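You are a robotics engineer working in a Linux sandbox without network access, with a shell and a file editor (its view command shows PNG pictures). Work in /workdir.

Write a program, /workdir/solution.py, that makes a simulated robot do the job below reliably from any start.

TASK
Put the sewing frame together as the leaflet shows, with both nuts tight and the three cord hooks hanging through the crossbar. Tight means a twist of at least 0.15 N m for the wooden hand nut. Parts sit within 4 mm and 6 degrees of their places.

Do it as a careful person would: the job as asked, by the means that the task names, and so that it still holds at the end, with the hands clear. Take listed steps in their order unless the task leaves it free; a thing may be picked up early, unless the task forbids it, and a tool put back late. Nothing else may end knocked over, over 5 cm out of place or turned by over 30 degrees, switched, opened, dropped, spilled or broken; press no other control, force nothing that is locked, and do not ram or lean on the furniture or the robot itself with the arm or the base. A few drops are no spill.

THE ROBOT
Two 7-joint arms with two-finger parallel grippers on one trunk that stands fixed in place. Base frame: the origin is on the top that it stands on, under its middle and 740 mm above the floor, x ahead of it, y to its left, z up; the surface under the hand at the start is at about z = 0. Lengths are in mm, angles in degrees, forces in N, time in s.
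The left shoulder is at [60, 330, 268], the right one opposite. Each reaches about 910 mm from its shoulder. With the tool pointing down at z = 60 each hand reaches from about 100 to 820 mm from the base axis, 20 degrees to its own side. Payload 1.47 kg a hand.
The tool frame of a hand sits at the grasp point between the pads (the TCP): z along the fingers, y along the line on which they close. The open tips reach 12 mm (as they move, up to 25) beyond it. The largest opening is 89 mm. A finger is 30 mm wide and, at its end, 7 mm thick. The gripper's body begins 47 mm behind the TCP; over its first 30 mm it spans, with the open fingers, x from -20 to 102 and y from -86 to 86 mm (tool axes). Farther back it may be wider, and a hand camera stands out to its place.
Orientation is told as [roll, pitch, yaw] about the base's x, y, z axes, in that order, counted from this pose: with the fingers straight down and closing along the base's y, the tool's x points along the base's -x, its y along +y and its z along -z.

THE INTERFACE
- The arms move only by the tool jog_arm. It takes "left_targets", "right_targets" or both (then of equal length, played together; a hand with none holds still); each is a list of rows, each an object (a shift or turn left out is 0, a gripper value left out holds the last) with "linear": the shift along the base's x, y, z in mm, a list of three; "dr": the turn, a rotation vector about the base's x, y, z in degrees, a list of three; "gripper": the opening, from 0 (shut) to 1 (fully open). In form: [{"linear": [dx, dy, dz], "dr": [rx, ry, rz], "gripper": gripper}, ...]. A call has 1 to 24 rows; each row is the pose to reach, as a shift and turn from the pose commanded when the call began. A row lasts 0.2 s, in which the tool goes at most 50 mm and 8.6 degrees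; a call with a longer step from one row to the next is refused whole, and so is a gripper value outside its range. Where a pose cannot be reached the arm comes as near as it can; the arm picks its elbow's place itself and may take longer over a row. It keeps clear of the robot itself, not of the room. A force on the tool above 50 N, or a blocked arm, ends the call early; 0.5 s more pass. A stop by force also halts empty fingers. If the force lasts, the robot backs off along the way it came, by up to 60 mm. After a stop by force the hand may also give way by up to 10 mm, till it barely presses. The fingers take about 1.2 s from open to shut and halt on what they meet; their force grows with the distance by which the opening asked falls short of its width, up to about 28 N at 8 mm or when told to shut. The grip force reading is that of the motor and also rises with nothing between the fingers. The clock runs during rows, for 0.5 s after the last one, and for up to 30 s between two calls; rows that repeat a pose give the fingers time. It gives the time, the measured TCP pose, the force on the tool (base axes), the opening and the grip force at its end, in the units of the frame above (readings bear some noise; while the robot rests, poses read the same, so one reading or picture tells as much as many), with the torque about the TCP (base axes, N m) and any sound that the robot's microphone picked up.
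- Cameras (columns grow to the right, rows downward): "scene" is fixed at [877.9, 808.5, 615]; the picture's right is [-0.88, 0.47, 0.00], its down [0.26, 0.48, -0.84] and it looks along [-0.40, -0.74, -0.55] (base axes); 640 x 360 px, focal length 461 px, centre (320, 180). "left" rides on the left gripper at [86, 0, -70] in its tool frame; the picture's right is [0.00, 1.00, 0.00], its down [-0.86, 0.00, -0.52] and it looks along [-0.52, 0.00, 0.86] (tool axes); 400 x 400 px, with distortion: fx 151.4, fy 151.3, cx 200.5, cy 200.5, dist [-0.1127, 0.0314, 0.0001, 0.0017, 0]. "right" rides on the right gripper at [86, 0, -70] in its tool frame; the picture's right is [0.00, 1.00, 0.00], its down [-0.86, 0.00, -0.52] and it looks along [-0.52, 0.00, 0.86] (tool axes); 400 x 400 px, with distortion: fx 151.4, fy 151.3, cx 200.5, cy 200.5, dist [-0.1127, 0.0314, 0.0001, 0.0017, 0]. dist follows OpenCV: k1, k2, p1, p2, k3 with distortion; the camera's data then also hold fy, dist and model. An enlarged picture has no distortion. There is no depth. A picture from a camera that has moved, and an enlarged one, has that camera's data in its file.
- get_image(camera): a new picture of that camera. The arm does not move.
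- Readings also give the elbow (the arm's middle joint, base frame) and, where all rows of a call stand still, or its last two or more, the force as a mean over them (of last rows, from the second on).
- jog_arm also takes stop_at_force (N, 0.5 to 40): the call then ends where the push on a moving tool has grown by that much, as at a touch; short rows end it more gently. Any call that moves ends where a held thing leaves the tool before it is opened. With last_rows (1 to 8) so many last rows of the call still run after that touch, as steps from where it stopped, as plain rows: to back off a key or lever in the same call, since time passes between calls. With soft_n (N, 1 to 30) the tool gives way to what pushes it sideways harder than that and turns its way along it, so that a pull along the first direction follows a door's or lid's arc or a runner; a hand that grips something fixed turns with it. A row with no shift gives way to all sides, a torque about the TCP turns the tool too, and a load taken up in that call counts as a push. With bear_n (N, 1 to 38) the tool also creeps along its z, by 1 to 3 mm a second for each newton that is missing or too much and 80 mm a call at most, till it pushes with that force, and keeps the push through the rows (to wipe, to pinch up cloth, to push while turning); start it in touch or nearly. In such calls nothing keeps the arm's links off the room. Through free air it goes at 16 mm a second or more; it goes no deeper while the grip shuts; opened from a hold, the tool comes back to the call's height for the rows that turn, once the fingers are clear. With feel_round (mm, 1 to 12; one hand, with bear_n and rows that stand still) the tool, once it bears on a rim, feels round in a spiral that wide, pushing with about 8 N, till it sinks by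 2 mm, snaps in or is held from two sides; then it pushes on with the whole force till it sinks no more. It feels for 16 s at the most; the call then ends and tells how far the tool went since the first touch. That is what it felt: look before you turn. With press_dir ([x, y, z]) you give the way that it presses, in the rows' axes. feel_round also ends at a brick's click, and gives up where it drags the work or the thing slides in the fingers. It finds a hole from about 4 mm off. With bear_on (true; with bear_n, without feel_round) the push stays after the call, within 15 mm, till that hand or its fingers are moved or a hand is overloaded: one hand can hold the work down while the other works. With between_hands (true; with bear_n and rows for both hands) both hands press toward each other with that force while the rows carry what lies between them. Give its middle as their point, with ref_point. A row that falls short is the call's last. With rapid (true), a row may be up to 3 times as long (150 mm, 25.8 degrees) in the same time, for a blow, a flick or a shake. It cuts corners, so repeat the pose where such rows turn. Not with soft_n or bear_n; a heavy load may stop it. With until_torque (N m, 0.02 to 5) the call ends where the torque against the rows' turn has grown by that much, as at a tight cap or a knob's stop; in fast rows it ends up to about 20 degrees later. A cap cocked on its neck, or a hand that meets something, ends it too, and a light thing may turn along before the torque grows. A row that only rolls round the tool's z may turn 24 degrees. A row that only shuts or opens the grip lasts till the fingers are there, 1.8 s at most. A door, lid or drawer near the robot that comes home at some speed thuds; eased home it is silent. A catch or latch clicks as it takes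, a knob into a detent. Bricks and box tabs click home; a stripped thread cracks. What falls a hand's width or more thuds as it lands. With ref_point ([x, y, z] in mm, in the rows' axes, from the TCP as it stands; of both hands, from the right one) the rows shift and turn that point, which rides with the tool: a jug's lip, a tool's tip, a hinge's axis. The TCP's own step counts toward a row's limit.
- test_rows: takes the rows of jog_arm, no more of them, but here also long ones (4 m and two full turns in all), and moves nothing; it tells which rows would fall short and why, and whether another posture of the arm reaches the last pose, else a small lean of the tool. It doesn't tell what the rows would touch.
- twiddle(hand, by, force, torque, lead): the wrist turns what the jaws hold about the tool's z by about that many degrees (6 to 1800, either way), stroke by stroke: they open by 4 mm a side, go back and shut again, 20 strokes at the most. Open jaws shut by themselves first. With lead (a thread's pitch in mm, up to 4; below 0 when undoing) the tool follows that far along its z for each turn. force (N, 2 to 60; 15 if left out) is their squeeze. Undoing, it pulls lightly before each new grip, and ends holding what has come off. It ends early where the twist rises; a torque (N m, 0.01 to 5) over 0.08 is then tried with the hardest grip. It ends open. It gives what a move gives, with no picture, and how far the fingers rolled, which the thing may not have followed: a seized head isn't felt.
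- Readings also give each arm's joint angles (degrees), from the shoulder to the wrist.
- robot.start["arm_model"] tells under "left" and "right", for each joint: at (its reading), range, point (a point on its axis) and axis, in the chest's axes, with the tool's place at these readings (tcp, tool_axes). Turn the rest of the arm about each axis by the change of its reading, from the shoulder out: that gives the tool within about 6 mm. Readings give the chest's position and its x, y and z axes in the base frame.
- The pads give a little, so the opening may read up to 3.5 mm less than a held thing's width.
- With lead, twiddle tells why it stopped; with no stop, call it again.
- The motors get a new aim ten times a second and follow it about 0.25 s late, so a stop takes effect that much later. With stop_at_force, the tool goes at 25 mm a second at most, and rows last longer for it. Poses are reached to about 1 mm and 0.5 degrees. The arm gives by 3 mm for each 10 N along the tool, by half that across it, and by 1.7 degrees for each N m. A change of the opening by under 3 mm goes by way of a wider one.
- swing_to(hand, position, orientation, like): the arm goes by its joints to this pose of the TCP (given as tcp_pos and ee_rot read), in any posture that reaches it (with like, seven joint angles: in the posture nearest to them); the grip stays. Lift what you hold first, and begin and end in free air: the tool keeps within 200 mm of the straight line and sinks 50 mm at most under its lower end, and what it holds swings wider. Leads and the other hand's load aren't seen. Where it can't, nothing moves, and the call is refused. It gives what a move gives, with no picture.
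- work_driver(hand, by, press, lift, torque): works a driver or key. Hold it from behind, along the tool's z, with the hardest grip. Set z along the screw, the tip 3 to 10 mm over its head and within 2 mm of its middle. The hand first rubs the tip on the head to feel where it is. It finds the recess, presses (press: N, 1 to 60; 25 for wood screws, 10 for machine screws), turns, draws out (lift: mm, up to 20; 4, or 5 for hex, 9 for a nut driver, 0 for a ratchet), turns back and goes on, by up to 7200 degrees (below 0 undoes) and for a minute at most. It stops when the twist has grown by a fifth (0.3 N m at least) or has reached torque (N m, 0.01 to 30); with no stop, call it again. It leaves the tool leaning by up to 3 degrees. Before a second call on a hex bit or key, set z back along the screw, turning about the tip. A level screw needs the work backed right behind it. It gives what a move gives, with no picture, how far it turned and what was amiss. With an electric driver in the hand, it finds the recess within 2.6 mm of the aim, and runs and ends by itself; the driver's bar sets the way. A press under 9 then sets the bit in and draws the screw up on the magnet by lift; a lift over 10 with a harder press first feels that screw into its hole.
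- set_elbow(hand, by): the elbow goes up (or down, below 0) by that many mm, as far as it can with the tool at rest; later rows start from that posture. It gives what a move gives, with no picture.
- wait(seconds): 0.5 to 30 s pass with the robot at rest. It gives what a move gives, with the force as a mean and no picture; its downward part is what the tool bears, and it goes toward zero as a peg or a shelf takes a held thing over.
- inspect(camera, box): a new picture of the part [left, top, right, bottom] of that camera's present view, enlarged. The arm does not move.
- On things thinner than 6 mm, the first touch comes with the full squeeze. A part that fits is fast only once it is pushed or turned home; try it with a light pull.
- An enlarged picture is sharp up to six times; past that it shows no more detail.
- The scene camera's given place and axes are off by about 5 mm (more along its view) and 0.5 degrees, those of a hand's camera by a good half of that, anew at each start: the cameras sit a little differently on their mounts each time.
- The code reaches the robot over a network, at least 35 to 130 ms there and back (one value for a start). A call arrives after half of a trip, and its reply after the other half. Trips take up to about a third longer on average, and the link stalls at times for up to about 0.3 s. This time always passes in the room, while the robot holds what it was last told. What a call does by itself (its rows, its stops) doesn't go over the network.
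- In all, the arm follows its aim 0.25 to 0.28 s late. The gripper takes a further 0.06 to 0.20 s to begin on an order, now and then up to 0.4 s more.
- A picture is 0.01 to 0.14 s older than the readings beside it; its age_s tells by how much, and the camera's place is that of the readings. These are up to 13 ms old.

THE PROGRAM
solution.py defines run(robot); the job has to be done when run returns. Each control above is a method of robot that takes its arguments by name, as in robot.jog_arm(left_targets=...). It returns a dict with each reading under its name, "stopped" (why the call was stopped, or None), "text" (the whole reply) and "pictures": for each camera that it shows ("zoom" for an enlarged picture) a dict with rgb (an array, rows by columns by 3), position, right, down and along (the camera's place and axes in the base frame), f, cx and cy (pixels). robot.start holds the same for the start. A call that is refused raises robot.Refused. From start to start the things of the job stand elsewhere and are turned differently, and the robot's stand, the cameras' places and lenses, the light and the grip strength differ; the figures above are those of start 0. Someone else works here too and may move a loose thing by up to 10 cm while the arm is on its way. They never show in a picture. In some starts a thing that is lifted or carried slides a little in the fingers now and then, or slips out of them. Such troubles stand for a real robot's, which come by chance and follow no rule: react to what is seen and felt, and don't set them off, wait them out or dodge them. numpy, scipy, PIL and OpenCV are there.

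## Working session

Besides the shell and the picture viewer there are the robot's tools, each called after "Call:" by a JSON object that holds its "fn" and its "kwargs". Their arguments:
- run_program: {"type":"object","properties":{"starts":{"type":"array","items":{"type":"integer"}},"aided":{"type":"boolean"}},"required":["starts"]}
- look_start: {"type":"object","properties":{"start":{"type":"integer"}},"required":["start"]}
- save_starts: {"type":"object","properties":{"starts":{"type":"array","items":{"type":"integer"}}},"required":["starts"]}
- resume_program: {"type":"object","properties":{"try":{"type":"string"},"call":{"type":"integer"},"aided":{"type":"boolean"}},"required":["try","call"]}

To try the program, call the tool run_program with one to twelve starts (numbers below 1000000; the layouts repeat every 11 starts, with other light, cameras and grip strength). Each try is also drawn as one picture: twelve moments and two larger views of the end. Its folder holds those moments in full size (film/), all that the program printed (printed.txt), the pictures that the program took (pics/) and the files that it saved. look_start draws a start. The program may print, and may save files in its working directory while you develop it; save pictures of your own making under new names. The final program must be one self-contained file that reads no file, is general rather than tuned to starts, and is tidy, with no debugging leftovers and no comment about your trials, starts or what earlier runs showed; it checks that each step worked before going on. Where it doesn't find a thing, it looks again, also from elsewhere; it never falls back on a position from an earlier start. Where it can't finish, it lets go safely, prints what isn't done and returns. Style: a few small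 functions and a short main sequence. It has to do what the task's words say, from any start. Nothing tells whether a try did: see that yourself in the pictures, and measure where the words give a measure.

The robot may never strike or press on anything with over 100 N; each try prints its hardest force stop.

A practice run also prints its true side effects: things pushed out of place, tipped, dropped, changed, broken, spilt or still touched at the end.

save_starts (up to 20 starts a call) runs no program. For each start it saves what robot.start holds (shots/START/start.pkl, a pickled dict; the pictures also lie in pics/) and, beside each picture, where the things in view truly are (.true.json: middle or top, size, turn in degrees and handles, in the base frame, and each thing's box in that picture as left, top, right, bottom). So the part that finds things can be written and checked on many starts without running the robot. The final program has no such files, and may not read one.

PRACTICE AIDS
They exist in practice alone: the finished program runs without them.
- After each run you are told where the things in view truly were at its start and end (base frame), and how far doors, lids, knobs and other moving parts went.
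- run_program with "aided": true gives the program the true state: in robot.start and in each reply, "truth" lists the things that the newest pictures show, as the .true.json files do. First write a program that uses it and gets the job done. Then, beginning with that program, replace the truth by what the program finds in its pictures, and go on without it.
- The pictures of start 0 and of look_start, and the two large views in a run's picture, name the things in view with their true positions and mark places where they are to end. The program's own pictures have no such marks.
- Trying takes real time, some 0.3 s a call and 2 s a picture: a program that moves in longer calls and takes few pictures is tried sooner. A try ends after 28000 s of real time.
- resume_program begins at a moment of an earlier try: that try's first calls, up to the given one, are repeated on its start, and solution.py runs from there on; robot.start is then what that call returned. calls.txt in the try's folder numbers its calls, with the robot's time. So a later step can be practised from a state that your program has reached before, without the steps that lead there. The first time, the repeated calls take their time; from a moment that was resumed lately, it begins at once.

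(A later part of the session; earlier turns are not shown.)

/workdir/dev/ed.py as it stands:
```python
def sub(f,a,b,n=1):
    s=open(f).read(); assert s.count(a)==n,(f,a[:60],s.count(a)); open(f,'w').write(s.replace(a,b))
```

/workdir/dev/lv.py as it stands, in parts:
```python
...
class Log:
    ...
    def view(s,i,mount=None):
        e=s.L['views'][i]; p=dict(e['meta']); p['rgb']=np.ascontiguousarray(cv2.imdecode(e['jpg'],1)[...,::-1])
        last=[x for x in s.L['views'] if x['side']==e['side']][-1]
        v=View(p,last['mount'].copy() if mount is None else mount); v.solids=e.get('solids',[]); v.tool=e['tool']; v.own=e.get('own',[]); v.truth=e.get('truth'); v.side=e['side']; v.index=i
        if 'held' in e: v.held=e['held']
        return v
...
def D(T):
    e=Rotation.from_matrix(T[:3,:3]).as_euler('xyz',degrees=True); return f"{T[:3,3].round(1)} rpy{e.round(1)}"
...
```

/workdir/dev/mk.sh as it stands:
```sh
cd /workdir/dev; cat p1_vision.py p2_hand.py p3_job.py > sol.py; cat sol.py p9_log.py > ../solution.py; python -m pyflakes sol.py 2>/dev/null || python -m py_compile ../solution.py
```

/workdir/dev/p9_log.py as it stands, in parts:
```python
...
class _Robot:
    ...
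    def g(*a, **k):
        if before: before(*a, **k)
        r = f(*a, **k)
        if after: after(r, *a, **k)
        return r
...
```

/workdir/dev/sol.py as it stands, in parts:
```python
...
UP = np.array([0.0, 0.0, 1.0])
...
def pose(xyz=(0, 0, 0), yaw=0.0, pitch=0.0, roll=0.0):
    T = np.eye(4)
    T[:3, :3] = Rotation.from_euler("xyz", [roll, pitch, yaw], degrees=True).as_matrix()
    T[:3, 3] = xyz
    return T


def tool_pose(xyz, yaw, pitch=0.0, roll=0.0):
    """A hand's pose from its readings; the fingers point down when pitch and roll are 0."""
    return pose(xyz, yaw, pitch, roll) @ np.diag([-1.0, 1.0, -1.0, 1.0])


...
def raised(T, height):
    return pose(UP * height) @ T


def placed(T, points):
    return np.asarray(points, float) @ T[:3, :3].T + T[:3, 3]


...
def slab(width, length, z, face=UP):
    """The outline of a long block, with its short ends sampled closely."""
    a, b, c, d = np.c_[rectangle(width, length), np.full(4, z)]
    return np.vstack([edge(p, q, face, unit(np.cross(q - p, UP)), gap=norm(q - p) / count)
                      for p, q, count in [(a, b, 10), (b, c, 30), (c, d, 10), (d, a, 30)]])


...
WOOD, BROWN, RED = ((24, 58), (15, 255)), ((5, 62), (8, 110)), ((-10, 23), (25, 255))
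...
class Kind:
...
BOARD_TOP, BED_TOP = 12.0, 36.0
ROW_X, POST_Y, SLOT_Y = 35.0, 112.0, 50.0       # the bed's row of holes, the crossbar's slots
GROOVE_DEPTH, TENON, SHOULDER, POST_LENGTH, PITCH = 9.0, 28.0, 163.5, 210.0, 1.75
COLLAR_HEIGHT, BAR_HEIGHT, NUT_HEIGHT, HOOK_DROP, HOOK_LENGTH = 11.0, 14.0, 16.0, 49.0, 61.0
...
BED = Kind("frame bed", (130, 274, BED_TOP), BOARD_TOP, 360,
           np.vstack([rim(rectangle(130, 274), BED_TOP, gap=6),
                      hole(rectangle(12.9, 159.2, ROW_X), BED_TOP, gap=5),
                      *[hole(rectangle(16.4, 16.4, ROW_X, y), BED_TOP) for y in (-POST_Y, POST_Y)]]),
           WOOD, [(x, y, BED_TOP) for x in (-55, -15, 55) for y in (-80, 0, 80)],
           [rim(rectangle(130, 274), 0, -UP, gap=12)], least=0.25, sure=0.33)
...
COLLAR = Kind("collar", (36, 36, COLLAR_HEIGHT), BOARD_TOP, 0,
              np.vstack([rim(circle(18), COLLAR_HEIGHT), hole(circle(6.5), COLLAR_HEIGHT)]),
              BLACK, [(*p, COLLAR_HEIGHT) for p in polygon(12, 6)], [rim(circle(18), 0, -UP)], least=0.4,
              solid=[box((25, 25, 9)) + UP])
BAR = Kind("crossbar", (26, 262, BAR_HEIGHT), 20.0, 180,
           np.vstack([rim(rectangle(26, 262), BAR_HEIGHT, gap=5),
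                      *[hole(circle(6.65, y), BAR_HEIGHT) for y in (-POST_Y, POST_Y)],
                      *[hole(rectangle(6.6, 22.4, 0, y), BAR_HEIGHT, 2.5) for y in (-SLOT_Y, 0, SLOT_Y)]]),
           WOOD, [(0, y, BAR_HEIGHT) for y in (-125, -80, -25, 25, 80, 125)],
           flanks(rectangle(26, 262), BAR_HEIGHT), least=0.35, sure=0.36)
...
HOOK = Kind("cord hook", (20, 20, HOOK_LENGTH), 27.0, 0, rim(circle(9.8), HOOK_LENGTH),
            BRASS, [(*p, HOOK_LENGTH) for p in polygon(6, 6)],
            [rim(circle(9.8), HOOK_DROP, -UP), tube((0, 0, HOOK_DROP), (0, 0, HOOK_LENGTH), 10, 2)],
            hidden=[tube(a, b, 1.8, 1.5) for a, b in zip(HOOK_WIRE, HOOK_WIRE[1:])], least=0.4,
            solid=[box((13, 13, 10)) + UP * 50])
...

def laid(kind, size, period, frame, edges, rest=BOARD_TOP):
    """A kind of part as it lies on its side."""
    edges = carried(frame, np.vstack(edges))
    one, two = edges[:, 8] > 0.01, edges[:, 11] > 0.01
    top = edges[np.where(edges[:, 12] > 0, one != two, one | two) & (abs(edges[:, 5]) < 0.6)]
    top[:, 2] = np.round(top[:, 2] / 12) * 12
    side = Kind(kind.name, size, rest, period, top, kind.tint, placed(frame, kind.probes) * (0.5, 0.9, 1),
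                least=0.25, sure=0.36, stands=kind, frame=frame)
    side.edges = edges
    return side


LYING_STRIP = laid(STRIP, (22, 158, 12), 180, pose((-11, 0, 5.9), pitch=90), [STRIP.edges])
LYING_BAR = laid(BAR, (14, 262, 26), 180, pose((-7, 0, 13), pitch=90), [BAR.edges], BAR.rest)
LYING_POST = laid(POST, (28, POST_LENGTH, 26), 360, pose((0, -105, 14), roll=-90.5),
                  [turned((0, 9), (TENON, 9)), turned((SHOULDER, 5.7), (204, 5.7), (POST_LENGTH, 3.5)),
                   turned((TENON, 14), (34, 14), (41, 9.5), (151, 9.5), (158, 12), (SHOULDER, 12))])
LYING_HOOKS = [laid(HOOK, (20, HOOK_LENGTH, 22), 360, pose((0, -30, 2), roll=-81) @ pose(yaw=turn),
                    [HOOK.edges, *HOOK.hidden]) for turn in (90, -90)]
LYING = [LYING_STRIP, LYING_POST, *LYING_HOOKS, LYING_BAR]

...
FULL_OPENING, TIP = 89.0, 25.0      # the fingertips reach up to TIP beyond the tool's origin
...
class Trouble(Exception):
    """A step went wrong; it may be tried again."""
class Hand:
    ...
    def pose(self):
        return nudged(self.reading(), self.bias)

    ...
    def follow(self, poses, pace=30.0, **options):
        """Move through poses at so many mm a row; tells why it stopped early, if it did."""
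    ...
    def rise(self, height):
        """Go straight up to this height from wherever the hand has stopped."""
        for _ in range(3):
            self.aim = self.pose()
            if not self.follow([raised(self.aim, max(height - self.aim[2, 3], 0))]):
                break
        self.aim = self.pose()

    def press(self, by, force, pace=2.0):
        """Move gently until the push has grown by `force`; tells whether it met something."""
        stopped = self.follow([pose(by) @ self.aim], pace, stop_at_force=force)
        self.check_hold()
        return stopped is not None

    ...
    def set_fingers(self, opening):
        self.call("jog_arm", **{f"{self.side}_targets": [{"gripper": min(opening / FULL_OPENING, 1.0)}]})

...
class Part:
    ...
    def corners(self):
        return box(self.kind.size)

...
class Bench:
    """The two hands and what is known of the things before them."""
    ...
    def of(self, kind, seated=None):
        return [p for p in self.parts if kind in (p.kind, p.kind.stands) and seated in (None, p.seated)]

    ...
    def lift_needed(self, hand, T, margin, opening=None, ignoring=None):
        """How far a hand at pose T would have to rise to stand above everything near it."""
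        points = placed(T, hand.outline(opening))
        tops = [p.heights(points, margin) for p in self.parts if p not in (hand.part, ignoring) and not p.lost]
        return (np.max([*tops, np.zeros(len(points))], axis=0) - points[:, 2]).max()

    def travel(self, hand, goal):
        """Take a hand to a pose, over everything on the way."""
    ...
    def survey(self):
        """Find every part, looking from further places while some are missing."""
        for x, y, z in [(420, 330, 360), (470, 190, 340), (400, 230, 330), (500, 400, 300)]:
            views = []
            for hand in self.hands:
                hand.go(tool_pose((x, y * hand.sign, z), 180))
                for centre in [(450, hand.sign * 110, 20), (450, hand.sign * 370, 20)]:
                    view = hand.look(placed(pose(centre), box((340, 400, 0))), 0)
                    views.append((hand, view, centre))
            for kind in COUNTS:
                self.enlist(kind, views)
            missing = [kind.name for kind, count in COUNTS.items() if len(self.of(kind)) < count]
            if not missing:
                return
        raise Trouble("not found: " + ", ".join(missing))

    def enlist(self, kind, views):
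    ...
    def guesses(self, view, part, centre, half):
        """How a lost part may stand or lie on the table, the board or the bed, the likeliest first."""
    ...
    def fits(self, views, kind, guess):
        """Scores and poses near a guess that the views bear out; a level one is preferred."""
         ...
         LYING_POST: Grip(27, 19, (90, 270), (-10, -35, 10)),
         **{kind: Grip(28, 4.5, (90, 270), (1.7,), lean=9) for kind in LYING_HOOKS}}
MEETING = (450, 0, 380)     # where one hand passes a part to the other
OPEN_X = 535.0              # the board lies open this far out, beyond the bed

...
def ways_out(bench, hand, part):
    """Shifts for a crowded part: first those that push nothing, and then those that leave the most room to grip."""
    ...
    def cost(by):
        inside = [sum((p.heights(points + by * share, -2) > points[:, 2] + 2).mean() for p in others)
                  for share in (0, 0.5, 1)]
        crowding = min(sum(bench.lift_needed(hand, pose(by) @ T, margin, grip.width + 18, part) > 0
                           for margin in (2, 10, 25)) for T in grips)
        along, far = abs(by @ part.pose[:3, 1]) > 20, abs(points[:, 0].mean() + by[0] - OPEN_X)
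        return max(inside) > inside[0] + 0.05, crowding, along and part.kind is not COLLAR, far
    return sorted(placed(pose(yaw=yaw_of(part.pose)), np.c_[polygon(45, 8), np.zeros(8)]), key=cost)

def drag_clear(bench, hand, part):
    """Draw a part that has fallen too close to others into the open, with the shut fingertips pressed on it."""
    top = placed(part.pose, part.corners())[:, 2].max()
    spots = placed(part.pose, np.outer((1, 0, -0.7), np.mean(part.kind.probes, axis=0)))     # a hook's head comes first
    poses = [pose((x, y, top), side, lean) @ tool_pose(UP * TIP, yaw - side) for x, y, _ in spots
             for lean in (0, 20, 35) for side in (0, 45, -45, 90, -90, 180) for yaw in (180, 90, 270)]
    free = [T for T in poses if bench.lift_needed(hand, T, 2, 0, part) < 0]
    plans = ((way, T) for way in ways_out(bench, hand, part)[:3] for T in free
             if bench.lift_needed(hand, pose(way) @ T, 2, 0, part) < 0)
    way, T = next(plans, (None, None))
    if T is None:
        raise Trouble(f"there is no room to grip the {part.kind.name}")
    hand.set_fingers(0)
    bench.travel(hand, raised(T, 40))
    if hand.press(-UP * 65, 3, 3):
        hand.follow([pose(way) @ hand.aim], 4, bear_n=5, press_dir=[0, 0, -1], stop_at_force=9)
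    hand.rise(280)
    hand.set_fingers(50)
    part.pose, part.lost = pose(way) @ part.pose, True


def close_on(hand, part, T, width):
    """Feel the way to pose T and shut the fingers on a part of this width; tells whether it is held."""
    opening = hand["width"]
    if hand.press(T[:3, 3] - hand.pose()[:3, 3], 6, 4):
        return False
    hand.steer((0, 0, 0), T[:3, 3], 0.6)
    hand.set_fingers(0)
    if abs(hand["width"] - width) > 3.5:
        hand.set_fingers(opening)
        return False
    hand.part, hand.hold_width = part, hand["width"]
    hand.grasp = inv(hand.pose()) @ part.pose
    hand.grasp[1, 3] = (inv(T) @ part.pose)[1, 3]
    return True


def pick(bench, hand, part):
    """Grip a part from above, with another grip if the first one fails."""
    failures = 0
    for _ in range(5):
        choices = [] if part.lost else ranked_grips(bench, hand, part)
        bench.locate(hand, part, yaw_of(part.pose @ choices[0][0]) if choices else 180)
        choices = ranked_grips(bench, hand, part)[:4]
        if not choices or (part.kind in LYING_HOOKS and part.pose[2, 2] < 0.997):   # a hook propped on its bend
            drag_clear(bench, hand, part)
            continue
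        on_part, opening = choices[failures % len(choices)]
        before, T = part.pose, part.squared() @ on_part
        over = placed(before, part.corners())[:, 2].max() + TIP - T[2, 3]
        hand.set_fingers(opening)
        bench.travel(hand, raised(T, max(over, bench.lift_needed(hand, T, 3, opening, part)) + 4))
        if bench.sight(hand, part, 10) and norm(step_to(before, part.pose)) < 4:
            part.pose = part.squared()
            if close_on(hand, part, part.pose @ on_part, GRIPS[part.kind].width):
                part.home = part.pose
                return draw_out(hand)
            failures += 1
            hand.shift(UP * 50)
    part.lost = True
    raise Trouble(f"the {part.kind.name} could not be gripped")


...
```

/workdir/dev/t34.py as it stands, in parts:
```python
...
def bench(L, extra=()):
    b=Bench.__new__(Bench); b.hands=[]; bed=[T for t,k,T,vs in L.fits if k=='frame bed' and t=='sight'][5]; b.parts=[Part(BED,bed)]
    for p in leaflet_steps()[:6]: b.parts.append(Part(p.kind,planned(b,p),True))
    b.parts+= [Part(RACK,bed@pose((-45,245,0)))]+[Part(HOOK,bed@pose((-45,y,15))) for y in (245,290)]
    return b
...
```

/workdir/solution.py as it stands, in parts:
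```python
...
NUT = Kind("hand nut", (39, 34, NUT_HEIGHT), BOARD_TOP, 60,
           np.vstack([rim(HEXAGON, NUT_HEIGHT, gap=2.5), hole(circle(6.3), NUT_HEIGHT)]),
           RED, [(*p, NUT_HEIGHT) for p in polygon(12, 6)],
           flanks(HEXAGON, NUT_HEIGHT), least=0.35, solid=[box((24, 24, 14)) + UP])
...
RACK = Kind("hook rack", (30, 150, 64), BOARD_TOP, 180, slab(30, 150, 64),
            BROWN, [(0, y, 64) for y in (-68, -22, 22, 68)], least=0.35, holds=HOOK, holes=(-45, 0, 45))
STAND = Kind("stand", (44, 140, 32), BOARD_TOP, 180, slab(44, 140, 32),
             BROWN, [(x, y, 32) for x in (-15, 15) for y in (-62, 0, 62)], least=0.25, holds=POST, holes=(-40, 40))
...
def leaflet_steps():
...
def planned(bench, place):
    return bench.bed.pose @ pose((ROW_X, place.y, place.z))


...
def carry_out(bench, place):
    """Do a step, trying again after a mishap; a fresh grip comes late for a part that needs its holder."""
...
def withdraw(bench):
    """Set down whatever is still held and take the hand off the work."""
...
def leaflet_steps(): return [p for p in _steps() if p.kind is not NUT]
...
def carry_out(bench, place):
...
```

```bash
cd /workdir/dev; cat p8_h.py; cat t46.py; cat lv.py; cat p9_log.py; cat ed.py; cat tr.sh ev2.sh rep.py
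```

```text
_steps = leaflet_steps
def leaflet_steps(): return [p for p in _steps() if p.kind is not NUT]
_co_ = carry_out
def carry_out(bench, place):
    if place.kind is not HOOK: return _co_(bench, place)
    _DROPS[:] = [['cord hook', int(_S['rng'].integers(0, 2)), 'carry']]
    for attempt in range(3):
        hand = bench.active
        try:
            if attempt: hand.rise(min(hand.aim[2, 3] + 30, 300))
            return assemble(bench, place)
        except Trouble as trouble:
            if 'nowhere' in str(trouble) or 'no room' in str(trouble): break
    _p('LABFAIL'); print('LABFAIL', place.y)
    withdraw(bench); bench.use(bench.hands[0])
    for p in list(bench.parts):
        if p.home is not None and not p.seated and HOOK in (p.kind, p.kind.stands): bench.parts.remove(p)
def _count(b, h, p, g):
    _S['pins'] = _S.get('pins', 0) + 1
    if _S['pins'] > 8: raise Trouble('nowhere (lab cap)')
_wrap(Bench, 'pin_down', None, _count)
_wrap(Bench, 'search', None, lambda *a: _S.update(pins=0))
from lv import *
import time,glob
class R:
    start=pickle.load(open(sorted(glob.glob('/workdir/shots/*/start.pkl'))[0],'rb'))
def scene(y0,n):
    b=Bench(R); places=leaflet_steps()
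    b.parts=[Part(BED,pose((398,y0,12))),Part(RACK,pose((353,y0+245,12))),Part(STAND,pose((388,y0-245,12)))]
    for p in places[:n]: b.parts.append(Part(p.kind,planned(b,p),True))
    if n<6: b.parts.append(Part(BAR,pose((538,y0,20))))
    if n<7: b.parts+=[Part(NUT,pose((453,y0+y,12))) for y in (205,285)]
    b.parts+=[Part(HOOK,pose((353,y0+y,27))) for y in (245,290)]
    return b
def plan(b,part):
    hand=b.hands[0]; b.parts.append(part); t=time.time(); out=[]
    if ranked_grips(b,hand,part): b.parts.pop(); return 'grip'
    hand.set_fingers=lambda o:None; hand.rise=lambda h:None; hand.press=lambda *a:True
    hand.follow=lambda P,*a,**k:None
    b.travel=lambda h,T: out.append(G(T))
    p0=part.pose
    try:
        for k in range(3):
            drag_clear(b,hand,part); part.lost=False; out.append(str(part.pose[:2,3].round()))
            if ranked_grips(b,hand,part): out.append('OK'); break
    except Trouble as e: out.append('NOROOM')
    b.parts.pop(); return ' '.join(out)+f' {time.time()-t:.1f}s'
if __name__=='__main__':
    b=scene(127,3)
    for xy in [(482,47),(482,15),(482,127),(505,15),(433,-30),(400,15),(482,239)]: print('collar',xy,plan(b,Part(COLLAR,pose((*xy,12 if xy[0]>464 or xy[1]<-10 else 48)))))
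    b=scene(27,8)
    for x,y,z,yaw in [(474,27,12,0),(474,-85,12,0),(474,139,12,180),(495,139,12,90),(495,139,12,-90),(433,170,12,90),(400,27,48,0),(415,27,48,0),(452,27,48,0),(400,139,48,0),(380,230,12,0),(353,180,12,90),(433,-116,12,90)]:
        print('hook',(x,y,z,yaw),plan(b,Part(LYING_HOOKS[0],pose((x,y,z),yaw))))
import sys,pickle,glob
sys.path.insert(0,'/workdir/dev')
from sol import *
from an import sheet
np.set_printoptions(precision=2,suppress=True,linewidth=200)
KINDS={k.name:k for k in [*COUNTS,POST,HOOK]}; KINDS.update({f'L{i}':k for i,k in enumerate(LYING)})
class Log:
    def __init__(s,run,start):
        s.dir=f'/workdir/runs/{run:03d}_start{start}'; s.L=pickle.load(open(s.dir+'/log.pkl','rb')); s.fits=s.L['fits']; s.calls=s.L['calls']
    def view(s,i,mount=None):
        e=s.L['views'][i]; p=dict(e['meta']); p['rgb']=np.ascontiguousarray(cv2.imdecode(e['jpg'],1)[...,::-1])
        last=[x for x in s.L['views'] if x['side']==e['side']][-1]
        v=View(p,last['mount'].copy() if mount is None else mount); v.solids=e.get('solids',[]); v.tool=e['tool']; v.own=e.get('own',[]); v.truth=e.get('truth'); v.side=e['side']; v.index=i
        if 'held' in e: v.held=e['held']
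        return v
    def show(s,idx,name='a',n=5,size=400,overlay=True):
        ims=[]
        for i in idx:
            v=s.view(i); im=v.picture['rgb'].copy(); tag=''
            for t,k,T,vs in s.fits:
                if i in vs and overlay:
                    tag=t+' '+k; v.own=KINDS[k].solid if k in('upright','cord hook') else []; im=draw(v,POST_TIP if k=='tip' else np.vstack([KINDS[k].edges,*(KINDS[k].hidden if t=='grasp' else [])]),T,im)
            cv2.putText(im,f'{i} {tag}',(3,14),0,.5,(255,0,0),1,cv2.LINE_AA); ims.append(im)
        sheet(ims,n,name,size)
def draw(v,edges,T,im=None):
    im=v.picture['rgb'].copy() if im is None else im
    pts,f,a,seen=trace(v,edges,T,.4)
    for u,s in zip(v.project(placed(T,pts)),seen): cv2.circle(im,(int(u[0]*16),int(u[1]*16)),18,(0,0,255) if s else (255,0,255),-1,cv2.LINE_AA,4)
    return im
def D(T):
    e=Rotation.from_matrix(T[:3,:3]).as_euler('xyz',degrees=True); return f"{T[:3,3].round(1)} rpy{e.round(1)}"
def G(T): return D(T@np.diag([-1.,1,-1,1]))
if __name__=='__main__':
    a=sys.argv; Log(int(a[1]),int(a[2])).show([int(x) for x in a[3:]],n=min(5,len(a)-3))


# ======== development logging
import pickle, traceback, time as _time
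_L = dict(views=[], fits=[], calls=[], notes=[])
_S = dict(t=0.0, n=0)
np.set_printoptions(precision=1, suppress=True, linewidth=220)
_out = open("trace.txt", "w")
def _p(*a):
    print(f"{_S['t']:6.1f} c{_S['n']} v{len(_L['views'])}", *a, file=_out, flush=True)
def _d(T):
    e = Rotation.from_matrix(T[:3, :3]).as_euler("xyz", degrees=True)
    return f"{T[:3, 3]} rpy{e}"
_DROPS = []
def _inject(robot, name, k):
    """_DROPS: [kind name, rows to go while held, (mode)]"""
    hand = _S['bench'].active if 'bench' in _S else None
    if not (name == 'jog_arm' and hand and hand.part and _DROPS and hand.part.kind.name == _DROPS[0][0] and not hand.part.kind.stands and hand.pose()[2, 2] < -.99): return None
    key = hand.side + '_targets'; rows = [dict(r) for r in k.get(key, [])]
    if not rows or 'linear' not in rows[0]: return None
    mode = _DROPS[0][2]
    if mode == 'carry':
        far = [i for i, r in enumerate(rows) if norm(r.get('linear', [0, 0])[:2]) > 10]
        if 'stop_at_force' in k or not far or norm(rows[-1]['linear'][:2]) < 50: return None
        if _DROPS[0][1] > 0: _DROPS[0][1] -= 1; return None
        at = int(_S['rng'].integers(max(far[0] - 1, 0), len(rows) - 1))
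    else:
        if mode == 'insert' and not _S.get('inserting'): return None
        at = _DROPS[0][1]; _DROPS[0][1] -= len(rows)
        if at >= len(rows): return None
    _DROPS.pop(0); opening = (hand['width'] + 12) / 89
    if 'stop_at_force' in k: robot.jog_arm(**{key: [{'gripper': opening}]})
    else:
        for r in rows[at:]: r['gripper'] = opening
        robot.jog_arm(**{key: rows[:at + 3]})
    r = robot.jog_arm(**{key: [{'gripper': 0.0}]}); r['stopped'] = 'INJECTED: left the tool'
    return r
class _Robot:
    def __init__(s, r): s._r = r; s.start = r.start; s.Refused = r.Refused
    def __getattr__(s, name):
        def f(**k):
            try: r = _inject(s._r, name, k) or getattr(s._r, name)(**k)
            except Exception as e:
                _p("REFUSED", name, str(e)[:300]); raise
            _S['n'] += 1; _S['t'] = r.get('time', _S['t']); _S['truth'] = _S['ltruth'] = r.get('truth')
            if name not in ('inspect', 'get_image', 'test_rows'):
                h = k.get('hand') or ('left' if 'left_targets' in k else 'right')
                _L['calls'].append((name, k, {a: b for a, b in r.items() if a != 'pictures'}))
                extra = {a: b for a, b in r.items() if not a.startswith(('left', 'right', 'chest', 'stopped in')) and a not in ('text', 'time', 'pictures', 'stopped', 'truth', 'stops so far')}
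                if r.get('stopped') or 'bear_n' in k or set(extra) - {'fingers rolled', 'strokes'} or name not in ('jog_arm', 'swing_to', 'twiddle'):
                    _p('   .', name[:3], h[0], [b for a, b in k.items() if 'targets' not in a and a not in ('hand', 'like', 'orientation')], r[h + '_tcp_pos'], 'F', r[h + '_contact_force'], *(('T', r[h + '_torque'], 'w', r[h + '_width']) if name != 'jog_arm' else ()), '' if 'as much as was asked' in str(r.get('stopped')) else str(r.get('stopped'))[:200], extra or '')
            return r
        return f
def _wrap(owner, name, after=None, before=None):
    get = (lambda: globals()[name]) if owner is None else (lambda: getattr(owner, name))
    f = get()
    def g(*a, **k):
        if before: before(*a, **k)
        r = f(*a, **k)
        if after: after(r, *a, **k)
        return r
    if owner is None: globals()[name] = g
    else: setattr(owner, name, g)
def _view(v, hand, *a, **k):
    _L['views'].append(dict(meta={a: b for a, b in v.picture.items() if a != 'rgb'}, jpg=cv2.imencode('.jpg', v.picture['rgb'][..., ::-1], [1, 97])[1], tool=v.told @ inv(hand.carrier()), truth=_S.get('truth'),
        held=(hand.part.kind.name, hand.grasp.copy()) if hand.part else None, side=hand.side, mount=v.mount.copy(), t=_S['t'], solids=v.solids))
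_wrap(Hand, 'look', _view)
_wrap(Bench, '__init__', None, lambda b, r: _S.update(bench=b))
def _solids(v, *a): _L['views'][-1].update(solids=v.solids, own=v.own)
_wrap(Bench, 'look', _solids)
def _mark(*a, **k): _S['v0'] = len(_L['views'])
def _fit(tag, kind, T):
    _L['fits'].append((tag, kind, T.copy(), list(range(_S['v0'], len(_L['views'])))))
def _key(k): return f'L{LYING.index(k)}' if k.stands else k.name
def _truth(part, T):
    if part.kind.stands: return _truth(Part(part.kind.stands, T), T @ part.kind.frame)
    c = placed(T, UP * part.kind.size[2] / 2)
    t = [x for x in _S.get('truth') or [] if x['name'].endswith(part.kind.name)]
    if not t: return ''
    t = min(t, key=lambda x: norm(np.array(x['centre']) - c))
    return f"TRUE-est {np.array(t['centre']) - c} yaw {t['yaw'] - 90} tilt {t.get('tilt')}"
def _sight(r, b, hand, part, within, *a):
    _p('sight' if r else 'MISS', hand.side[0], part.kind.name, within, part.pose[:3, 3], round(yaw_of(part.pose), 1)); _fit('sight' if r else 'MISS', _key(part.kind), part.pose)
_wrap(Bench, 'sight', _sight, _mark)
_wrap(Bench, 'calibrate', lambda r, b, h: _p('mount', h.side, h.mount.round(2).tolist(), _d(b.bed.pose)))
def _fh(r, views, kind, *a): _S['score'] = match(views, np.vstack([kind.edges, *kind.hidden]), [r], 0.4)[0]
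_wrap(None, 'fit_held', _fh)
def _mg(r, b, h, *a, **k):
    d = step_to(_S['g0'], h.grasp)
    _p('grasp', h.part.kind.name, round(_S['score'], 2), 'moved', d, 'w', h['width'], 'yaw', round(yaw_of(h.part.pose), 1), _truth(h.part, h.part.pose)); _fit('grasp', h.part.kind.name, h.part.pose)
_wrap(None, 'measure_grasp', _mg, lambda b, h, *a, **k: (_mark(), _S.update(g0=h.grasp.copy())))
_wrap(None, 'feel_slide', lambda r, b, h, *a: _p('FELT' if abs(h.grasp[2, 3] - _S['g0'][2, 3]) > 0 else 'felt', round(h.grasp[2, 3] - _S['g0'][2, 3], 1)), lambda b, h, *a: _S.update(g0=h.grasp.copy()))
_wrap(None, 'sink', lambda r, h, g, *a: _p('lowered', r, round(height_over(h, g), 1), (h.pose() @ h.grasp)[:2, 3] - g[:2, 3], 'from', _S['from']), lambda h, g, *a: _S.update({'from': (h.pose() @ h.grasp)[:2, 3] - g[:2, 3]}))
_wrap(None, 'post_tip', lambda r, b, h, y: (_p('tip', y, 'lean', r - placed(b.bed.pose, (ROW_X, y, POST_TOP))), _fit('tip', 'tip', pose(r - UP * POST_LENGTH))), _mark)
def _seen(r, b, h, pl):
    T = pl.seat if r is None else r
    _p('seat', pl.kind.name, None if r is None else round(r[2, 3] - pl.seat[2, 3], 1), step_to(pl.seat, T), _truth(pl.part, T)); _fit('seat', pl.kind.name, T)
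_wrap(None, 'seen_at', _seen, _mark)
_wrap(None, 'assemble', None, lambda b, p: _p('====', p.kind.name, p.y))
_wrap(Bench, 'search', None, lambda b, h, p: _p('SEARCH', p.kind.name, _d(p.pose)))
_wrap(Bench, 'pin_down', lambda r, b, h, p, g: (_p('PIN', r, p.kind.name, 'L' * bool(g.kind.stands), _d(g.pose), '->', *(('L' * bool(p.kind.stands), _d(p.pose), _truth(p, p.pose)) if r else ())), _fit('pin', _key(p.kind if r else g.kind), p.pose if r else g.pose)), _mark)
def _co(r, h, p, T, w):
    if p.kind.stands or not r: _p('CLOSE', r, h.side, p.kind.name, 'w', h['width'], 'F', h['contact_force'], step_to(T, h.pose()))
def _co0(h, p, T, w):
    o = _S['bench'].other(h)
    if o.part is p:
        _S['truth'] = _S.get('ltruth'); G = o.pose() @ o.grasp
        F = min([G @ pose(yaw=k) @ p.kind.frame for k in range(0, 360, p.kind.period)], key=lambda F: norm(step_to(F, p.pose)))
        _p('MEET', o.side, round(yaw_of(o.pose())), 'refined by', step_to(F, p.pose), _truth(Part(p.kind.stands, p.pose), p.pose)); _S['v0'] = len(_L['views']) - 2; _fit('meet', p.kind.name, p.pose)
_wrap(None, 'close_on', _co, _co0)
_wrap(None, 'insert', None, lambda *a: _S.update(inserting=True))
_wrap(None, 'measure_place', None, lambda *a: _S.update(inserting=False))
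_wrap(None, 'fetch', None, lambda *a: _S.update(inserting=False))
_wrap(None, 'drag_clear', None, lambda b, h, p: _p('DRAG', p.kind.name, 'L' * bool(p.kind.stands), _d(p.pose)))
_wrap(None, 'put_back', None, lambda b, h: _p('PUTBACK'))
_wrap(Trouble, '__init__', None, lambda s, *a: _p('TROUBLE', *a))
_run = run
def run(robot):
    t0 = _time.process_time(); _S['rng'] = np.random.default_rng(int(sum(p['rgb'].sum() for p in robot.start.get('pictures', {}).values())))
    try: _run(_Robot(robot))
    except Exception: _p(traceback.format_exc()); print(traceback.format_exc()[-100:])
    _p('end cpu', _time.process_time() - t0); print('end', _S['t'])
    pickle.dump(_L, open('log.pkl', 'wb'))
def sub(f,a,b,n=1):
    s=open(f).read(); assert s.count(a)==n,(f,a[:60],s.count(a)); open(f,'w').write(s.replace(a,b))
#!/bin/sh
# tr.sh RUN START [width]
cut -c1-${3:-260} /workdir/runs/$(printf %03d $1)_start$2/trace.txt | sed 's/array//g; s/np.float64//g; s/  */ /g'
#!/bin/sh
sh tr.sh $1 $2 300 | grep -E "==== cord|INJ|held thing|PIN True|TROUBLE|CLOSE|DRAG|LABFAIL|limit|seat cord|grasp cord|PUTBACK" | sed 's/ *INJECTED.*/ INJ/; s/stopped in row.*held thing.*/SLIP/; s/ c[0-9]* v/ v/; s/TRUE-est/T-e/; s/F \[[^]]*\]//; s/PIN True \([a-z ]*\).*->/PIN \1/; s/cord hook/hook/; s/moved \[[^]]*\]//; s/\(CLOSE.*\) \[.*/\1/; s/\(seat hook [^ ]*\) \[[^]]*\]/\1/' | grep -v "slipped out" | cut -c1-120 | awk '!/====/ || $NF!=last {print} /====/{last=$NF}' | head -${3:-40}
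import sys,re,glob,numpy as np
run=int(sys.argv[1]); only=sys.argv[2:]
for d in sorted(glob.glob(f'/workdir/runs/{run:03d}_start*'),key=lambda d:int(d.split('start')[1])):
    s=d.split('start')[1]
    if only and s not in only: continue
    out=[];cur=None;odd=[];end=''
    for l in open(d+'/trace.txt'):
        l=l.rstrip()
        if '====' in l: cur=[l.split('====')[1].split()[0][:3],'',0,'']; out.append(cur)
        m=re.search(r'grasp .* ([\d.]+) moved \[(.*?)\](.*TRUE-est \[(.*?)\] yaw (\S+) tilt (\S+))?',l)
        if m:
            mv=np.array(m.group(2).split(),float); te=np.array(m.group(4).split(),float) if m.group(3) else np.zeros(3)
            if float(m.group(1))<0.42 or abs(mv[:3]).max()>2.5 or abs(mv[3:]).max()>4 or abs(te).max()>2.2: odd.append(l)
        if 'lowered False' in l: cur[3]+='F'
        if re.search(r'jog . \[(8|11)\]',l): cur[3]+='!'
        m=re.search(r'seat .*? (None|[\d.-]+) \[(.*?)\]',l)
        if m and (m.group(1)=='None' or np.abs(np.array(m.group(2).split(),float)[:3]).max()>2.4): odd.append(l)
        if re.search('TROUBLE|FELT|MISS|SEARCH|PIN|MEET|CLOSE|PUTBACK|scene False|left the tool|leant|blocked|sound|REFUSED|Error',l) and not l.startswith(('<run',' '*4+'raise')): odd.append(l)
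        if 'end cpu' in l: end=l.split()[0]
    print('---',s,end,' '.join(f"{a}{d}" for a,b,c,d in out))
    for l in odd[:int(__import__('os').environ.get('N',14))]: print('  ',re.sub(r' +',' ',l)[:175])
```

```bash
cd /workdir/dev; mkdir -p old39; cp p1_vision.py p2_hand.py p3_job.py old39/; cat > e40.py <<'EOF'
from ed import sub
sub('p1_vision.py','''LYING = [LYING_STRIP, LYING_POST, *LYING_HOOKS, LYING_BAR]''',
'''UPENDED_HOOK = laid(HOOK, HOOK.size, 0, pose(UP * HOOK_LENGTH, roll=180), [HOOK.edges, HOOK.hidden[0]])
LYING = [LYING_STRIP, LYING_POST, *LYING_HOOKS, UPENDED_HOOK, LYING_BAR]''')
sub('p1_vision.py','''

def laid(kind, size, period, frame, edges, rest=BOARD_TOP):
    """A kind of part as it lies on its side."""''','''REST = Kind("rest under the crossbar", (40, 10, 8), BOARD_TOP, 180, slab(40, 10, 8), BROWN, [])


def laid(kind, size, period, frame, edges, rest=BOARD_TOP):
    """A kind of part as it lies after a fall."""''')
sub('p1_vision.py','''ROW_X, POST_Y, SLOT_Y = 35.0, 112.0, 50.0       # the bed's row of holes, the crossbar's slots''',
'''ROW_X, POST_Y = 35.0, 112.0     # the bed's row of holes
SLOT_Y, REST_Y = 50.0, 82.0     # along the crossbar''')
sub('p3_job.py','''            if not missing:
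                return
''','''            if not missing:
                self.parts += [Part(REST, self.of(BAR)[0].pose @ pose((0, y, -8))) for y in (-REST_Y, REST_Y)]
                return
''')
sub('p3_job.py','''for kind in LYING_HOOKS}}''','''for kind in [*LYING_HOOKS, UPENDED_HOOK]}}''')
sub('p3_job.py','OPEN_X = 535.0 ','OPEN_X = 512.0 ')
sub('p3_job.py','along and part.kind is not COLLAR, far','along and part.kind.size[1] > 50, far')
s=open('p3_job.py').read()
a=s.index('def drag_clear'); b=s.index('def close_on')
s=s[:a]+'''def poise_fingertips(bench, hand, part, strokes):
    """Bring the shut fingertips over the spot of the first stroke that is clear all along its way; gives that way."""
    for (spot, way), lean, side, yaw in product(strokes, (0, 20, 35), (0, 45, -45, 90, -90, 180), (180, 90, 270)):
        T = pose(spot, side, lean) @ tool_pose(UP * TIP, yaw - side)
        if all(bench.lift_needed(hand, end, 2, 0, part) < 0 for end in (T, pose(way) @ T)):
            hand.set_fingers(0)
            bench.travel(hand, raised(T, 40))
            return way
    raise Trouble(f"there is no room to grip the {part.kind.name}")


def make_grippable(bench, hand, part):
    """Lay a hook that stands on its head down; draw any other part into the open, with the fingertips pressed on it."""
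    ways, top = ways_out(bench, hand, part)[:3], placed(part.pose, part.corners())[:, 2].max()
    if part.kind is UPENDED_HOOK:
        stem = placed(part.pose, UP * 30)
        way = 0.6 * poise_fingertips(bench, hand, part, [(stem - 0.7 * way, 1.7 * way) for way in ways])
        if not hand.press(-UP * 40, 4, 4):
            hand.press(way / 0.6, 5, 4)
    else:
        spots = placed(part.pose, np.outer((1, 0, -0.7), np.mean(part.kind.probes, axis=0)))    # a hook's head first
        way = poise_fingertips(bench, hand, part, [((x, y, top), way) for way in ways for x, y, _ in spots])
        if hand.press(-UP * 65, 3, 3):
            hand.follow([pose(way) @ hand.aim], 4, bear_n=5, press_dir=[0, 0, -1], stop_at_force=9)
    hand.rise(280)
    hand.set_fingers(50)
    part.pose, part.lost = pose(way) @ part.pose, True


'''+s[b:]
open('p3_job.py','w').write(s)
sub('p3_job.py','''        if not choices or (part.kind in LYING_HOOKS and part.pose[2, 2] < 0.997):   # a hook propped on its bend
            drag_clear(bench, hand, part)
            continue
''','''        propped = part.kind is UPENDED_HOOK or (part.kind in LYING_HOOKS and part.pose[2, 2] < 0.997)
        if propped or not choices or (part.strayed and failures == 2):
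            make_grippable(bench, hand, part)
            failures = 0
            continue
''')
sub('p9_log.py',"'drag_clear'","'make_grippable'")
EOF
python e40.py; sh mk.sh; awk 'length>120' sol.py
cat > t48.py <<'EOF'
from lv import *
import time
from t46 import R
for run,start,vs,xy in [(39,11,(81,82,83,84),(566,278)),(39,15,(86,87,88,89),(580,302))]:
    L=Log(run,start); b=Bench(R); b.parts=[Part(BED,pose((398,127,12)))]
    part=Part(HOOK,pose((*xy,12)),lost=True); b.parts.append(part)
    t=time.time(); g=b.guesses(L.view(vs[0]),part,np.r_[xy,12]-[30,0,0],200)
    print([(x.kind is UPENDED_HOOK,bool(x.kind.stands),x.pose[:3,3].round()) for x in g[:6]],time.time()-t)
    views=[L.view(i) for i in vs[1:]]
    guess=g[0]; middle=placed(guess.pose,UP*guess.kind.size[2])
    others=b.guesses(views[1],part,middle,max(guess.kind.size[:2])/2+30)
    for each in [guess,*others[:5]]:
        print(' ',each.kind is UPENDED_HOOK,[(round(s,2),D(T)) for s,k,T in b.fits(views,each.kind,each.pose)])
EOF
OMP_NUM_THREADS=1 python t48.py
```

```text
[(False, False, array([571., 283.,   0.])), (True, True, array([563., 278.,   0.])), (True, True, array([565., 279.,  12.])), (False, False, array([442., 261.,  48.])), (False, True, array([571., 304.,  12.])), (True, True, array([437., 248.,  48.]))] 23.375619888305664
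  False []
  True [(np.float64(0.71), '[565.4 279.1  12.2] rpy[-0.2 -0.  -0.5]')]
  True [(np.float64(0.7), '[565.3 279.1  12.1] rpy[-0.2  0.   2.3]')]
[(False, False, array([585., 300.,   0.])), (False, False, array([586., 299.,  12.])), (False, False, array([588., 299.,  27.])), (True, True, array([578., 303.,   0.])), (True, True, array([580., 302.,  12.])), (False, True, array([371., 285.,  48.]))] 25.734400272369385
  False []
  True [(np.float64(0.84), '[580.2 301.6  11.8] rpy[ 0.2 -0.2 -4.2]')]
  True [(np.float64(0.59), '[580.1 301.6   0. ] rpy[0. 0. 0.]'), (np.float64(0.84), '[580.2 301.6  11.7] rpy[ 0.2 -0.2 -3.9]')]
```

```bash
cd /workdir/dev; python - <<'EOF'
from ed import sub
sub('p3_job.py','''        way = 0.6 * poise_fingertips(bench, hand, part, [(stem - 0.7 * way, 1.7 * way) for way in ways])
        if not hand.press(-UP * 40, 4, 4):
            hand.press(way / 0.6, 5, 4)
''','''        way = poise_fingertips(bench, hand, part, [(stem - 0.7 * way, 1.6 * way) for way in ways])
        if not hand.press(-UP * 40, 4, 4):
            hand.press(way, 5, 4)
''')
EOF
sh mk.sh; cat p8_d.py; for s in 11 15; do sh tr.sh 39 $s 200 | grep -E "==== cord|INJ|SEARCH|PIN|TROUBLE|mount" | head -14; done; ls /workdir/runs | tail -8; sed -n '1,3p;255,275p' /workdir/runs/039_start11/calls.txt | cut -c1-150
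```

```text
def _run(robot):
    pics = {}
    for s in ('left', 'right'): pics.update(robot.get_image(camera=s)['pictures'])
    r = robot.wait(seconds=0.5); robot.start = dict(r, pictures=pics)
    bench, places = Bench(robot), leaflet_steps()
    l, rr = bench.hands
    l.mount[:] = [1.07, -0.0, 2.1, 0.29, -0.14, -0.08]; rr.mount[:] = [-2.52, 0.54, 0.63, -0.06, 0.32, 0.19]
    bench.parts = [Part(BED, pose((399, 128, 12), 0.1)), Part(RACK, pose((352, 372, 12), .2)), Part(STAND, pose((388.6, -118, 12))),
        *[Part(HOOK, pose((352, y, 27), .2)) for y in (327, 372, 417)], Part(NUT, pose((452, 332, 12))), Part(NUT, pose((452, 412, 12))),
        Part(BAR, pose((539, 126, 20))), Part(COLLAR, pose((514, -158, 12)))]
    for p in places[:3]: bench.parts.append(Part(p.kind, planned(bench, p), True))
    bench.parts.append(Part(COLLAR, pose((462.3, 133.3, 232.6)), lost=True, home=pose((513, -78, 12))))
    bench.active = l
    try:
        for place in places[3:4]: carry_out(bench, place)
    except Trouble as t: print('giving up', t)
    withdraw(bench)
 81.9 c34 v23 mount right [2.03, 0.89, -1.08, 0.02, 0.02, 0.01] [397.4 127.6 12. ] rpy[ 0. 0. -0.]
 109.4 c47 v28 mount left [-1.23, 1.64, -6.65, 0.08, 0.07, 0.04] [397.9 127.8 12. ] rpy[0. 0. 0.1]
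 365.3 c198 v65 ==== cord hook -50.0
 387.2 c209 v67 . jog l [] [530.0, 282.5, 201.9] F [-0.6, -0.2, -0.3] INJECTED: left the tool 
 388.8 c210 v67 TROUBLE the cord hook slipped out of the fingers
 390.0 c211 v67 ==== cord hook -50.0
 390.0 c211 v67 SEARCH cord hook [529.5 283.1 126.3] rpy[ 0.1 -0. 0. ]
 425.6 c219 v71 PIN True cord hook L [562.2 348.5 12. ] rpy[ 0. 0. -51.] -> L [562.3 348.6 12. ] rpy[ 0. 0. -51.1] TRUE-est [ 0.6 -0.7 0.2] yaw 39.0 tilt 81
 504.0 c256 v79 ==== cord hook 0
 531.6 c269 v81 . jog l [] [527.8, 299.4, 221.5] F [0.3, 0.3, -0.8] INJECTED: left the tool 
 533.2 c270 v81 TROUBLE the cord hook slipped out of the fingers
 534.5 c271 v81 ==== cord hook 0
 534.5 c271 v81 SEARCH cord hook [527.1 300. 145.6] rpy[0.1 0.1 0. ]
 568.0 c279 v85 PIN False cord hook [570.2 282.6 0. ] rpy[0. 0. 0.] ->
 81.5 c34 v23 mount right [-0.24, -1.54, -1.02, 0.34, -0.13, -0.08] [397.6 27.3 12. ] rpy[ 0. 0. -0.2]
 108.6 c46 v28 mount left [0.51, -2.67, -0.88, -0.43, 0.01, 0.0] [398. 27.4 12. ] rpy[0. 0. 0.1]
 350.9 c186 v65 ==== cord hook -50.0
 374.4 c200 v67 . jog l [] [444.1, 226.6, 190.6] F [0.9, 0.0, -0.1] INJECTED: left the tool 
 375.9 c201 v67 TROUBLE the cord hook slipped out of the fingers
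 377.1 c202 v67 ==== cord hook -50.0
 377.1 c202 v67 SEARCH cord hook [443.8 227.6 114.8] rpy[-0.1 0.4 0. ]
 413.7 c210 v71 PIN True cord hook L [446.4 271.2 12. ] rpy[ 0. 0. -37.8] -> L [445.8 271.2 12. ] rpy[ 0. 0. -36.5] TRUE-est [ 0.1 -0.3 0.2] yaw -126.0 tilt 81
 443.5 c218 v72 SEARCH cord hook [489.6 278.2 12. ] rpy[ 0. 0. -35.8]
 472.3 c226 v76 PIN True cord hook L [483. 279.7 12. ] rpy[ 0. 0. -31.4] -> L [482.8 279.8 12. ] rpy[ 0. 0. -31.9] TRUE-est [ 0.2 -0.9 0.2] yaw -121.0 tilt 81
 550.2 c260 v84 ==== cord hook 0
 575.2 c271 v86 . jog l [] [534.8, 273.1, 160.5] F [0.2, 0.5, -0.6] INJECTED: left the tool 
 576.8 c272 v86 TROUBLE the cord hook slipped out of the fingers
 578.0 c273 v86 ==== cord hook 0
037_start88
037_start89
037_start90
038_start87
039_start11
039_start12
039_start15
039_start16
1 1.2 s jog_arm
2 2.6 s jog_arm
3 6.5 s swing_to
255 502.9 s jog_arm
256 504.0 s jog_arm
257 504.1 s inspect
258 509.4 s jog_arm
259 510.3 s swing_to
260 514.3 s jog_arm
261 514.3 s inspect
262 515.7 s jog_arm
263 517.3 s jog_arm
264 517.3 s inspect
265 519.0 s jog_arm
266 520.0 s jog_arm
267 521.4 s jog_arm
268 526.0 s jog_arm
269 528.8 s jog_arm
270 530.2 s jog_arm
271 531.6 s jog_arm
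272 533.2 s jog_arm
273 534.5 s jog_arm
274 538.0 s jog_arm
275 538.1 s inspect
```

```bash
cd /workdir/dev; sh tr.sh 39 11 200 | grep -E "sight . (hook rack|stand|hand nut|crossbar|cord hook)" | head -12; cat > p8_e.py <<'EOF'

def _run(robot):
    pics = {}
    for s in ('left', 'right'): pics.update(robot.get_image(camera=s)['pictures'])
    r = robot.wait(seconds=0.5); robot.start = dict(r, pictures=pics)
    bench, places = Bench(robot), leaflet_steps()
    l, rr = bench.hands
    l.mount[:] = [-1.23, 1.64, -6.65, 0.08, 0.07, 0.04]; rr.mount[:] = [2.03, 0.89, -1.08, 0.02, 0.02, 0.01]
    bench.parts = [Part(BED, pose((397.9, 127.8, 12), 0.1)), Part(RACK, pose((353, 372, 12))), Part(STAND, pose((388.6, -118, 12))),
        Part(HOOK, pose((353, 417, 27))), Part(NUT, pose((453, 332, 12))), Part(NUT, pose((453, 412, 12))),
        *[Part(REST, pose((538, 127 + y, 12))) for y in (-82, 82)]]
    for p in places[:6] + places[8:9]: bench.parts.append(Part(p.kind, planned(bench, p), True))
    bench.parts.append(Part(HOOK, pose((527.1, 300, 145.6)), lost=True, home=pose((353, 372, 27))))
    bench.active = l
    try:
        for place in places[9:10]: carry_out(bench, place)
    except Trouble as t: print('giving up', t)
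    withdraw(bench)
EOF
sh mk.sh; cat p8_e.py >> ../solution.py
```

```text
 12.3 c12 v6 sight l crossbar 20 [535.2 130.4 20. ] 0.2
 12.3 c13 v7 sight l hook rack 20 [353.1 371. 12. ] 0.0
 12.3 c14 v8 sight l cord hook 10 [352.8 327.3 27. ] 0.0
 12.3 c15 v9 sight l cord hook 10 [352.7 371.4 27. ] 0.0
 12.3 c16 v10 sight l cord hook 10 [353. 415.6 27. ] 0.0
 12.3 c17 v11 sight l stand 20 [ 388.1 -109.3 12. ] -0.2
 12.3 c23 v17 sight l hand nut 20 [451.2 332.3 12. ] -1.6
 12.3 c24 v18 sight l hand nut 20 [451. 411.1 12. ] -1.7
 334.2 c180 v61 sight l crossbar 15 [537.7 128. 20. ] 0.1
 338.4 c183 v62 sight l crossbar 10 [537.4 127.8 20. ] 0.1
 369.6 c200 v66 sight l cord hook 15 [352.5 327.8 27. ] 0.0
 373.0 c203 v67 sight l cord hook 10 [352.3 327.9 27. ] 0.0
```

Call:
{"fn": "resume_program", "kwargs": {"try": "039_start11", "call": 273, "aided": true}}

```text
start 11: the program ran to its end; ended at 787 s after 81 calls; force stops 0; side effects: none; picture: runs/040_start11/film.png
truly, at the start (base frame, mm): upright middle [388.0, -158.0, 121.0], turned 90.0 degrees; upright middle [388.0, -78.0, 121.0], turned 90.0 degrees; collar middle [513.0, -158.0, 18.0], turned 90.0 degrees; collar middle [513.0, -78.0, 18.0], turned 90.0 degrees; crossbar middle [538.0, 127.0, 27.0], turned 90.0 degrees; cord hook middle [353.0, 327.0, 57.0], turned 90.0 degrees; cord hook middle [353.0, 372.0, 57.0], turned 90.0 degrees; cord hook middle [353.0, 417.0, 57.0], turned 90.0 degrees; fence strip middle [538.0, 372.0, 23.0], turned 90.0 degrees; wooden hand nut middle [453.0, 332.0, 20.0], turned 90.0 degrees; wooden hand nut middle [453.0, 412.0, 20.0], turned 90.0 degrees; frame bed middle [398.0, 127.0, 30.0], turned 90.0 degrees; green work board middle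 [448.0, 127.0, 38.0], turned 90.0 degrees; leaflet middle [180.0, 4.0, 133.0], turned 90.0 degrees
truly, at the end (base frame, mm): upright middle [433.0, 15.0, 125.0], turned 90.0 degrees; upright middle [433.0, 239.0, 125.0], turned 90.0 degrees; collar middle [433.0, 16.0, 189.0], turned 90.0 degrees; collar middle [434.0, 239.0, 189.0], turned 90.0 degrees; crossbar middle [434.0, 127.0, 201.0], turned 90.0 degrees; cord hook middle [435.0, 78.0, 189.0], turned 89.0 degrees; cord hook middle [435.0, 127.0, 189.0], turned 91.0 degrees; cord hook middle [353.0, 417.0, 57.0], turned 90.0 degrees; fence strip middle [433.0, 127.0, 50.0], turned 90.0 degrees; wooden hand nut middle [453.0, 332.0, 20.0], turned 90.0 degrees; wooden hand nut middle [453.0, 412.0, 20.0], turned 90.0 degrees
end 787.3
```

```bash
cd /workdir/dev; sh tr.sh 40 11 170 | head -50
```

```text
 535.7 c3 v0 . wai r [0.5] [390.2, -400.3, 339.8] F [0.3, 0.4, -1.0] T [-0.02, -0.02, -0.01] w 35.2 None 
 535.7 c3 v0 ==== cord hook 0
 535.7 c3 v0 SEARCH cord hook [527.1 300. 145.6] rpy[0. 0. 0.]
 571.6 c11 v4 PIN True cord hook [569.9 282.5 0. ] rpy[0. 0. 0.] -> L [565.3 279.1 11.8] rpy[-0.2 -0. -5.7] TRUE-est [ 0.7 -1.3 0.7] yaw -107.0 tilt 180
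 582.1 c13 v5 sight l cord hook 15 [565.2 279.1 11.8] -5.7
 582.1 c13 v5 DRAG cord hook L [565.2 279.1 11.8] rpy[ 0. 0. -5.7]
 599.5 c19 v5 SEARCH cord hook [519.7 334.8 11.8] rpy[ 0. 0. -5.7]
 634.7 c27 v9 PIN True cord hook L [559.3 328. 12. ] rpy[ 0. 0. -154.7] -> L [559.2 329.1 14.7] rpy[ -7.3 -0.2 -155.9] TRUE-est [ 0.3 -0.2 -0.4] yaw -83.0 ti
 647.7 c29 v10 sight l cord hook 15 [559.4 329.1 14.7] -156.7
 647.7 c29 v10 DRAG cord hook L [559.4 329.1 14.7] rpy[ -7.3 -0.4 -156.6]
 656.4 c32 v10 . jog l [3] [571.3, 303.0, 55.5] F [0.9, -0.1, 0.8] 
 659.6 c33 v10 . jog l [5, [0, 0, -1], 9] [612.4, 320.3, 49.5] F [-0.5, 0.4, -0.1] None 
 663.6 c35 v10 SEARCH cord hook [600.7 346.9 14.7] rpy[ -7.3 -0.4 -156.6]
 699.7 c43 v14 PIN True cord hook L [576.1 337. 12. ] rpy[ 0. 0. -158.3] -> L [576.2 338.1 12.8] rpy[ -4.3 -0. -158.8] TRUE-est [ 0.6 -0.5 0.4] yaw -253.0 
 712.1 c45 v15 sight l cord hook 15 [576.2 338.1 12.8] -159.2
 718.3 c48 v16 sight l cord hook 10 [576.3 338.2 12.8] -158.8
 724.0 c51 v16 CLOSE True left cord hook w 5.4 F [0.2, 0.0, 0.1] [-0.4 -0.2 -0.2 -0. -0.1 -0.6]
 736.5 c58 v18 MEET left 90 refined by [ 1.4 -0. -0.3 -0.7 -1.1 -1.6] TRUE-est [ 1. 0.3 -0.1] yaw 50.0 tilt 45
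 743.2 c61 v18 CLOSE True right cord hook w 19.7 F [-0.5, -0.2, -0.6] [ 0.5 -0.2 0.4 0. -0.1 -0.1]
 759.7 c67 v19 sight r frame bed 8 [397.4 127.6 12. ] -0.0
 759.7 c68 v20 grasp cord hook 0.69 moved [-0.1 -0.4 -0.5 -0.2 -0.1 50. ] w 19.0 yaw -49.6 TRUE-est [ 1.6 -2.4 0.9] yaw -49.0 tilt 1
 759.7 c69 v21 sight r crossbar 8 [432.8 127.9 194.5] -0.0
 777.4 c75 v21 . jog r [5] [434.9, 127.8, 234.8] F [-0.4, 0.1, 0.7] 
 777.4 c75 v21 lowered True -0.5 [0.7 0. ] from [-0.3 0.2]
 779.8 c78 v22 seat cord hook -0.1 [ 1.1 -0.4 -0.1 0. -0. 0. ] TRUE-est [ 1.1 -0.4 -0.9] yaw 1.0 tilt 0
 787.3 c81 v22 end cpu 104.224097317
```

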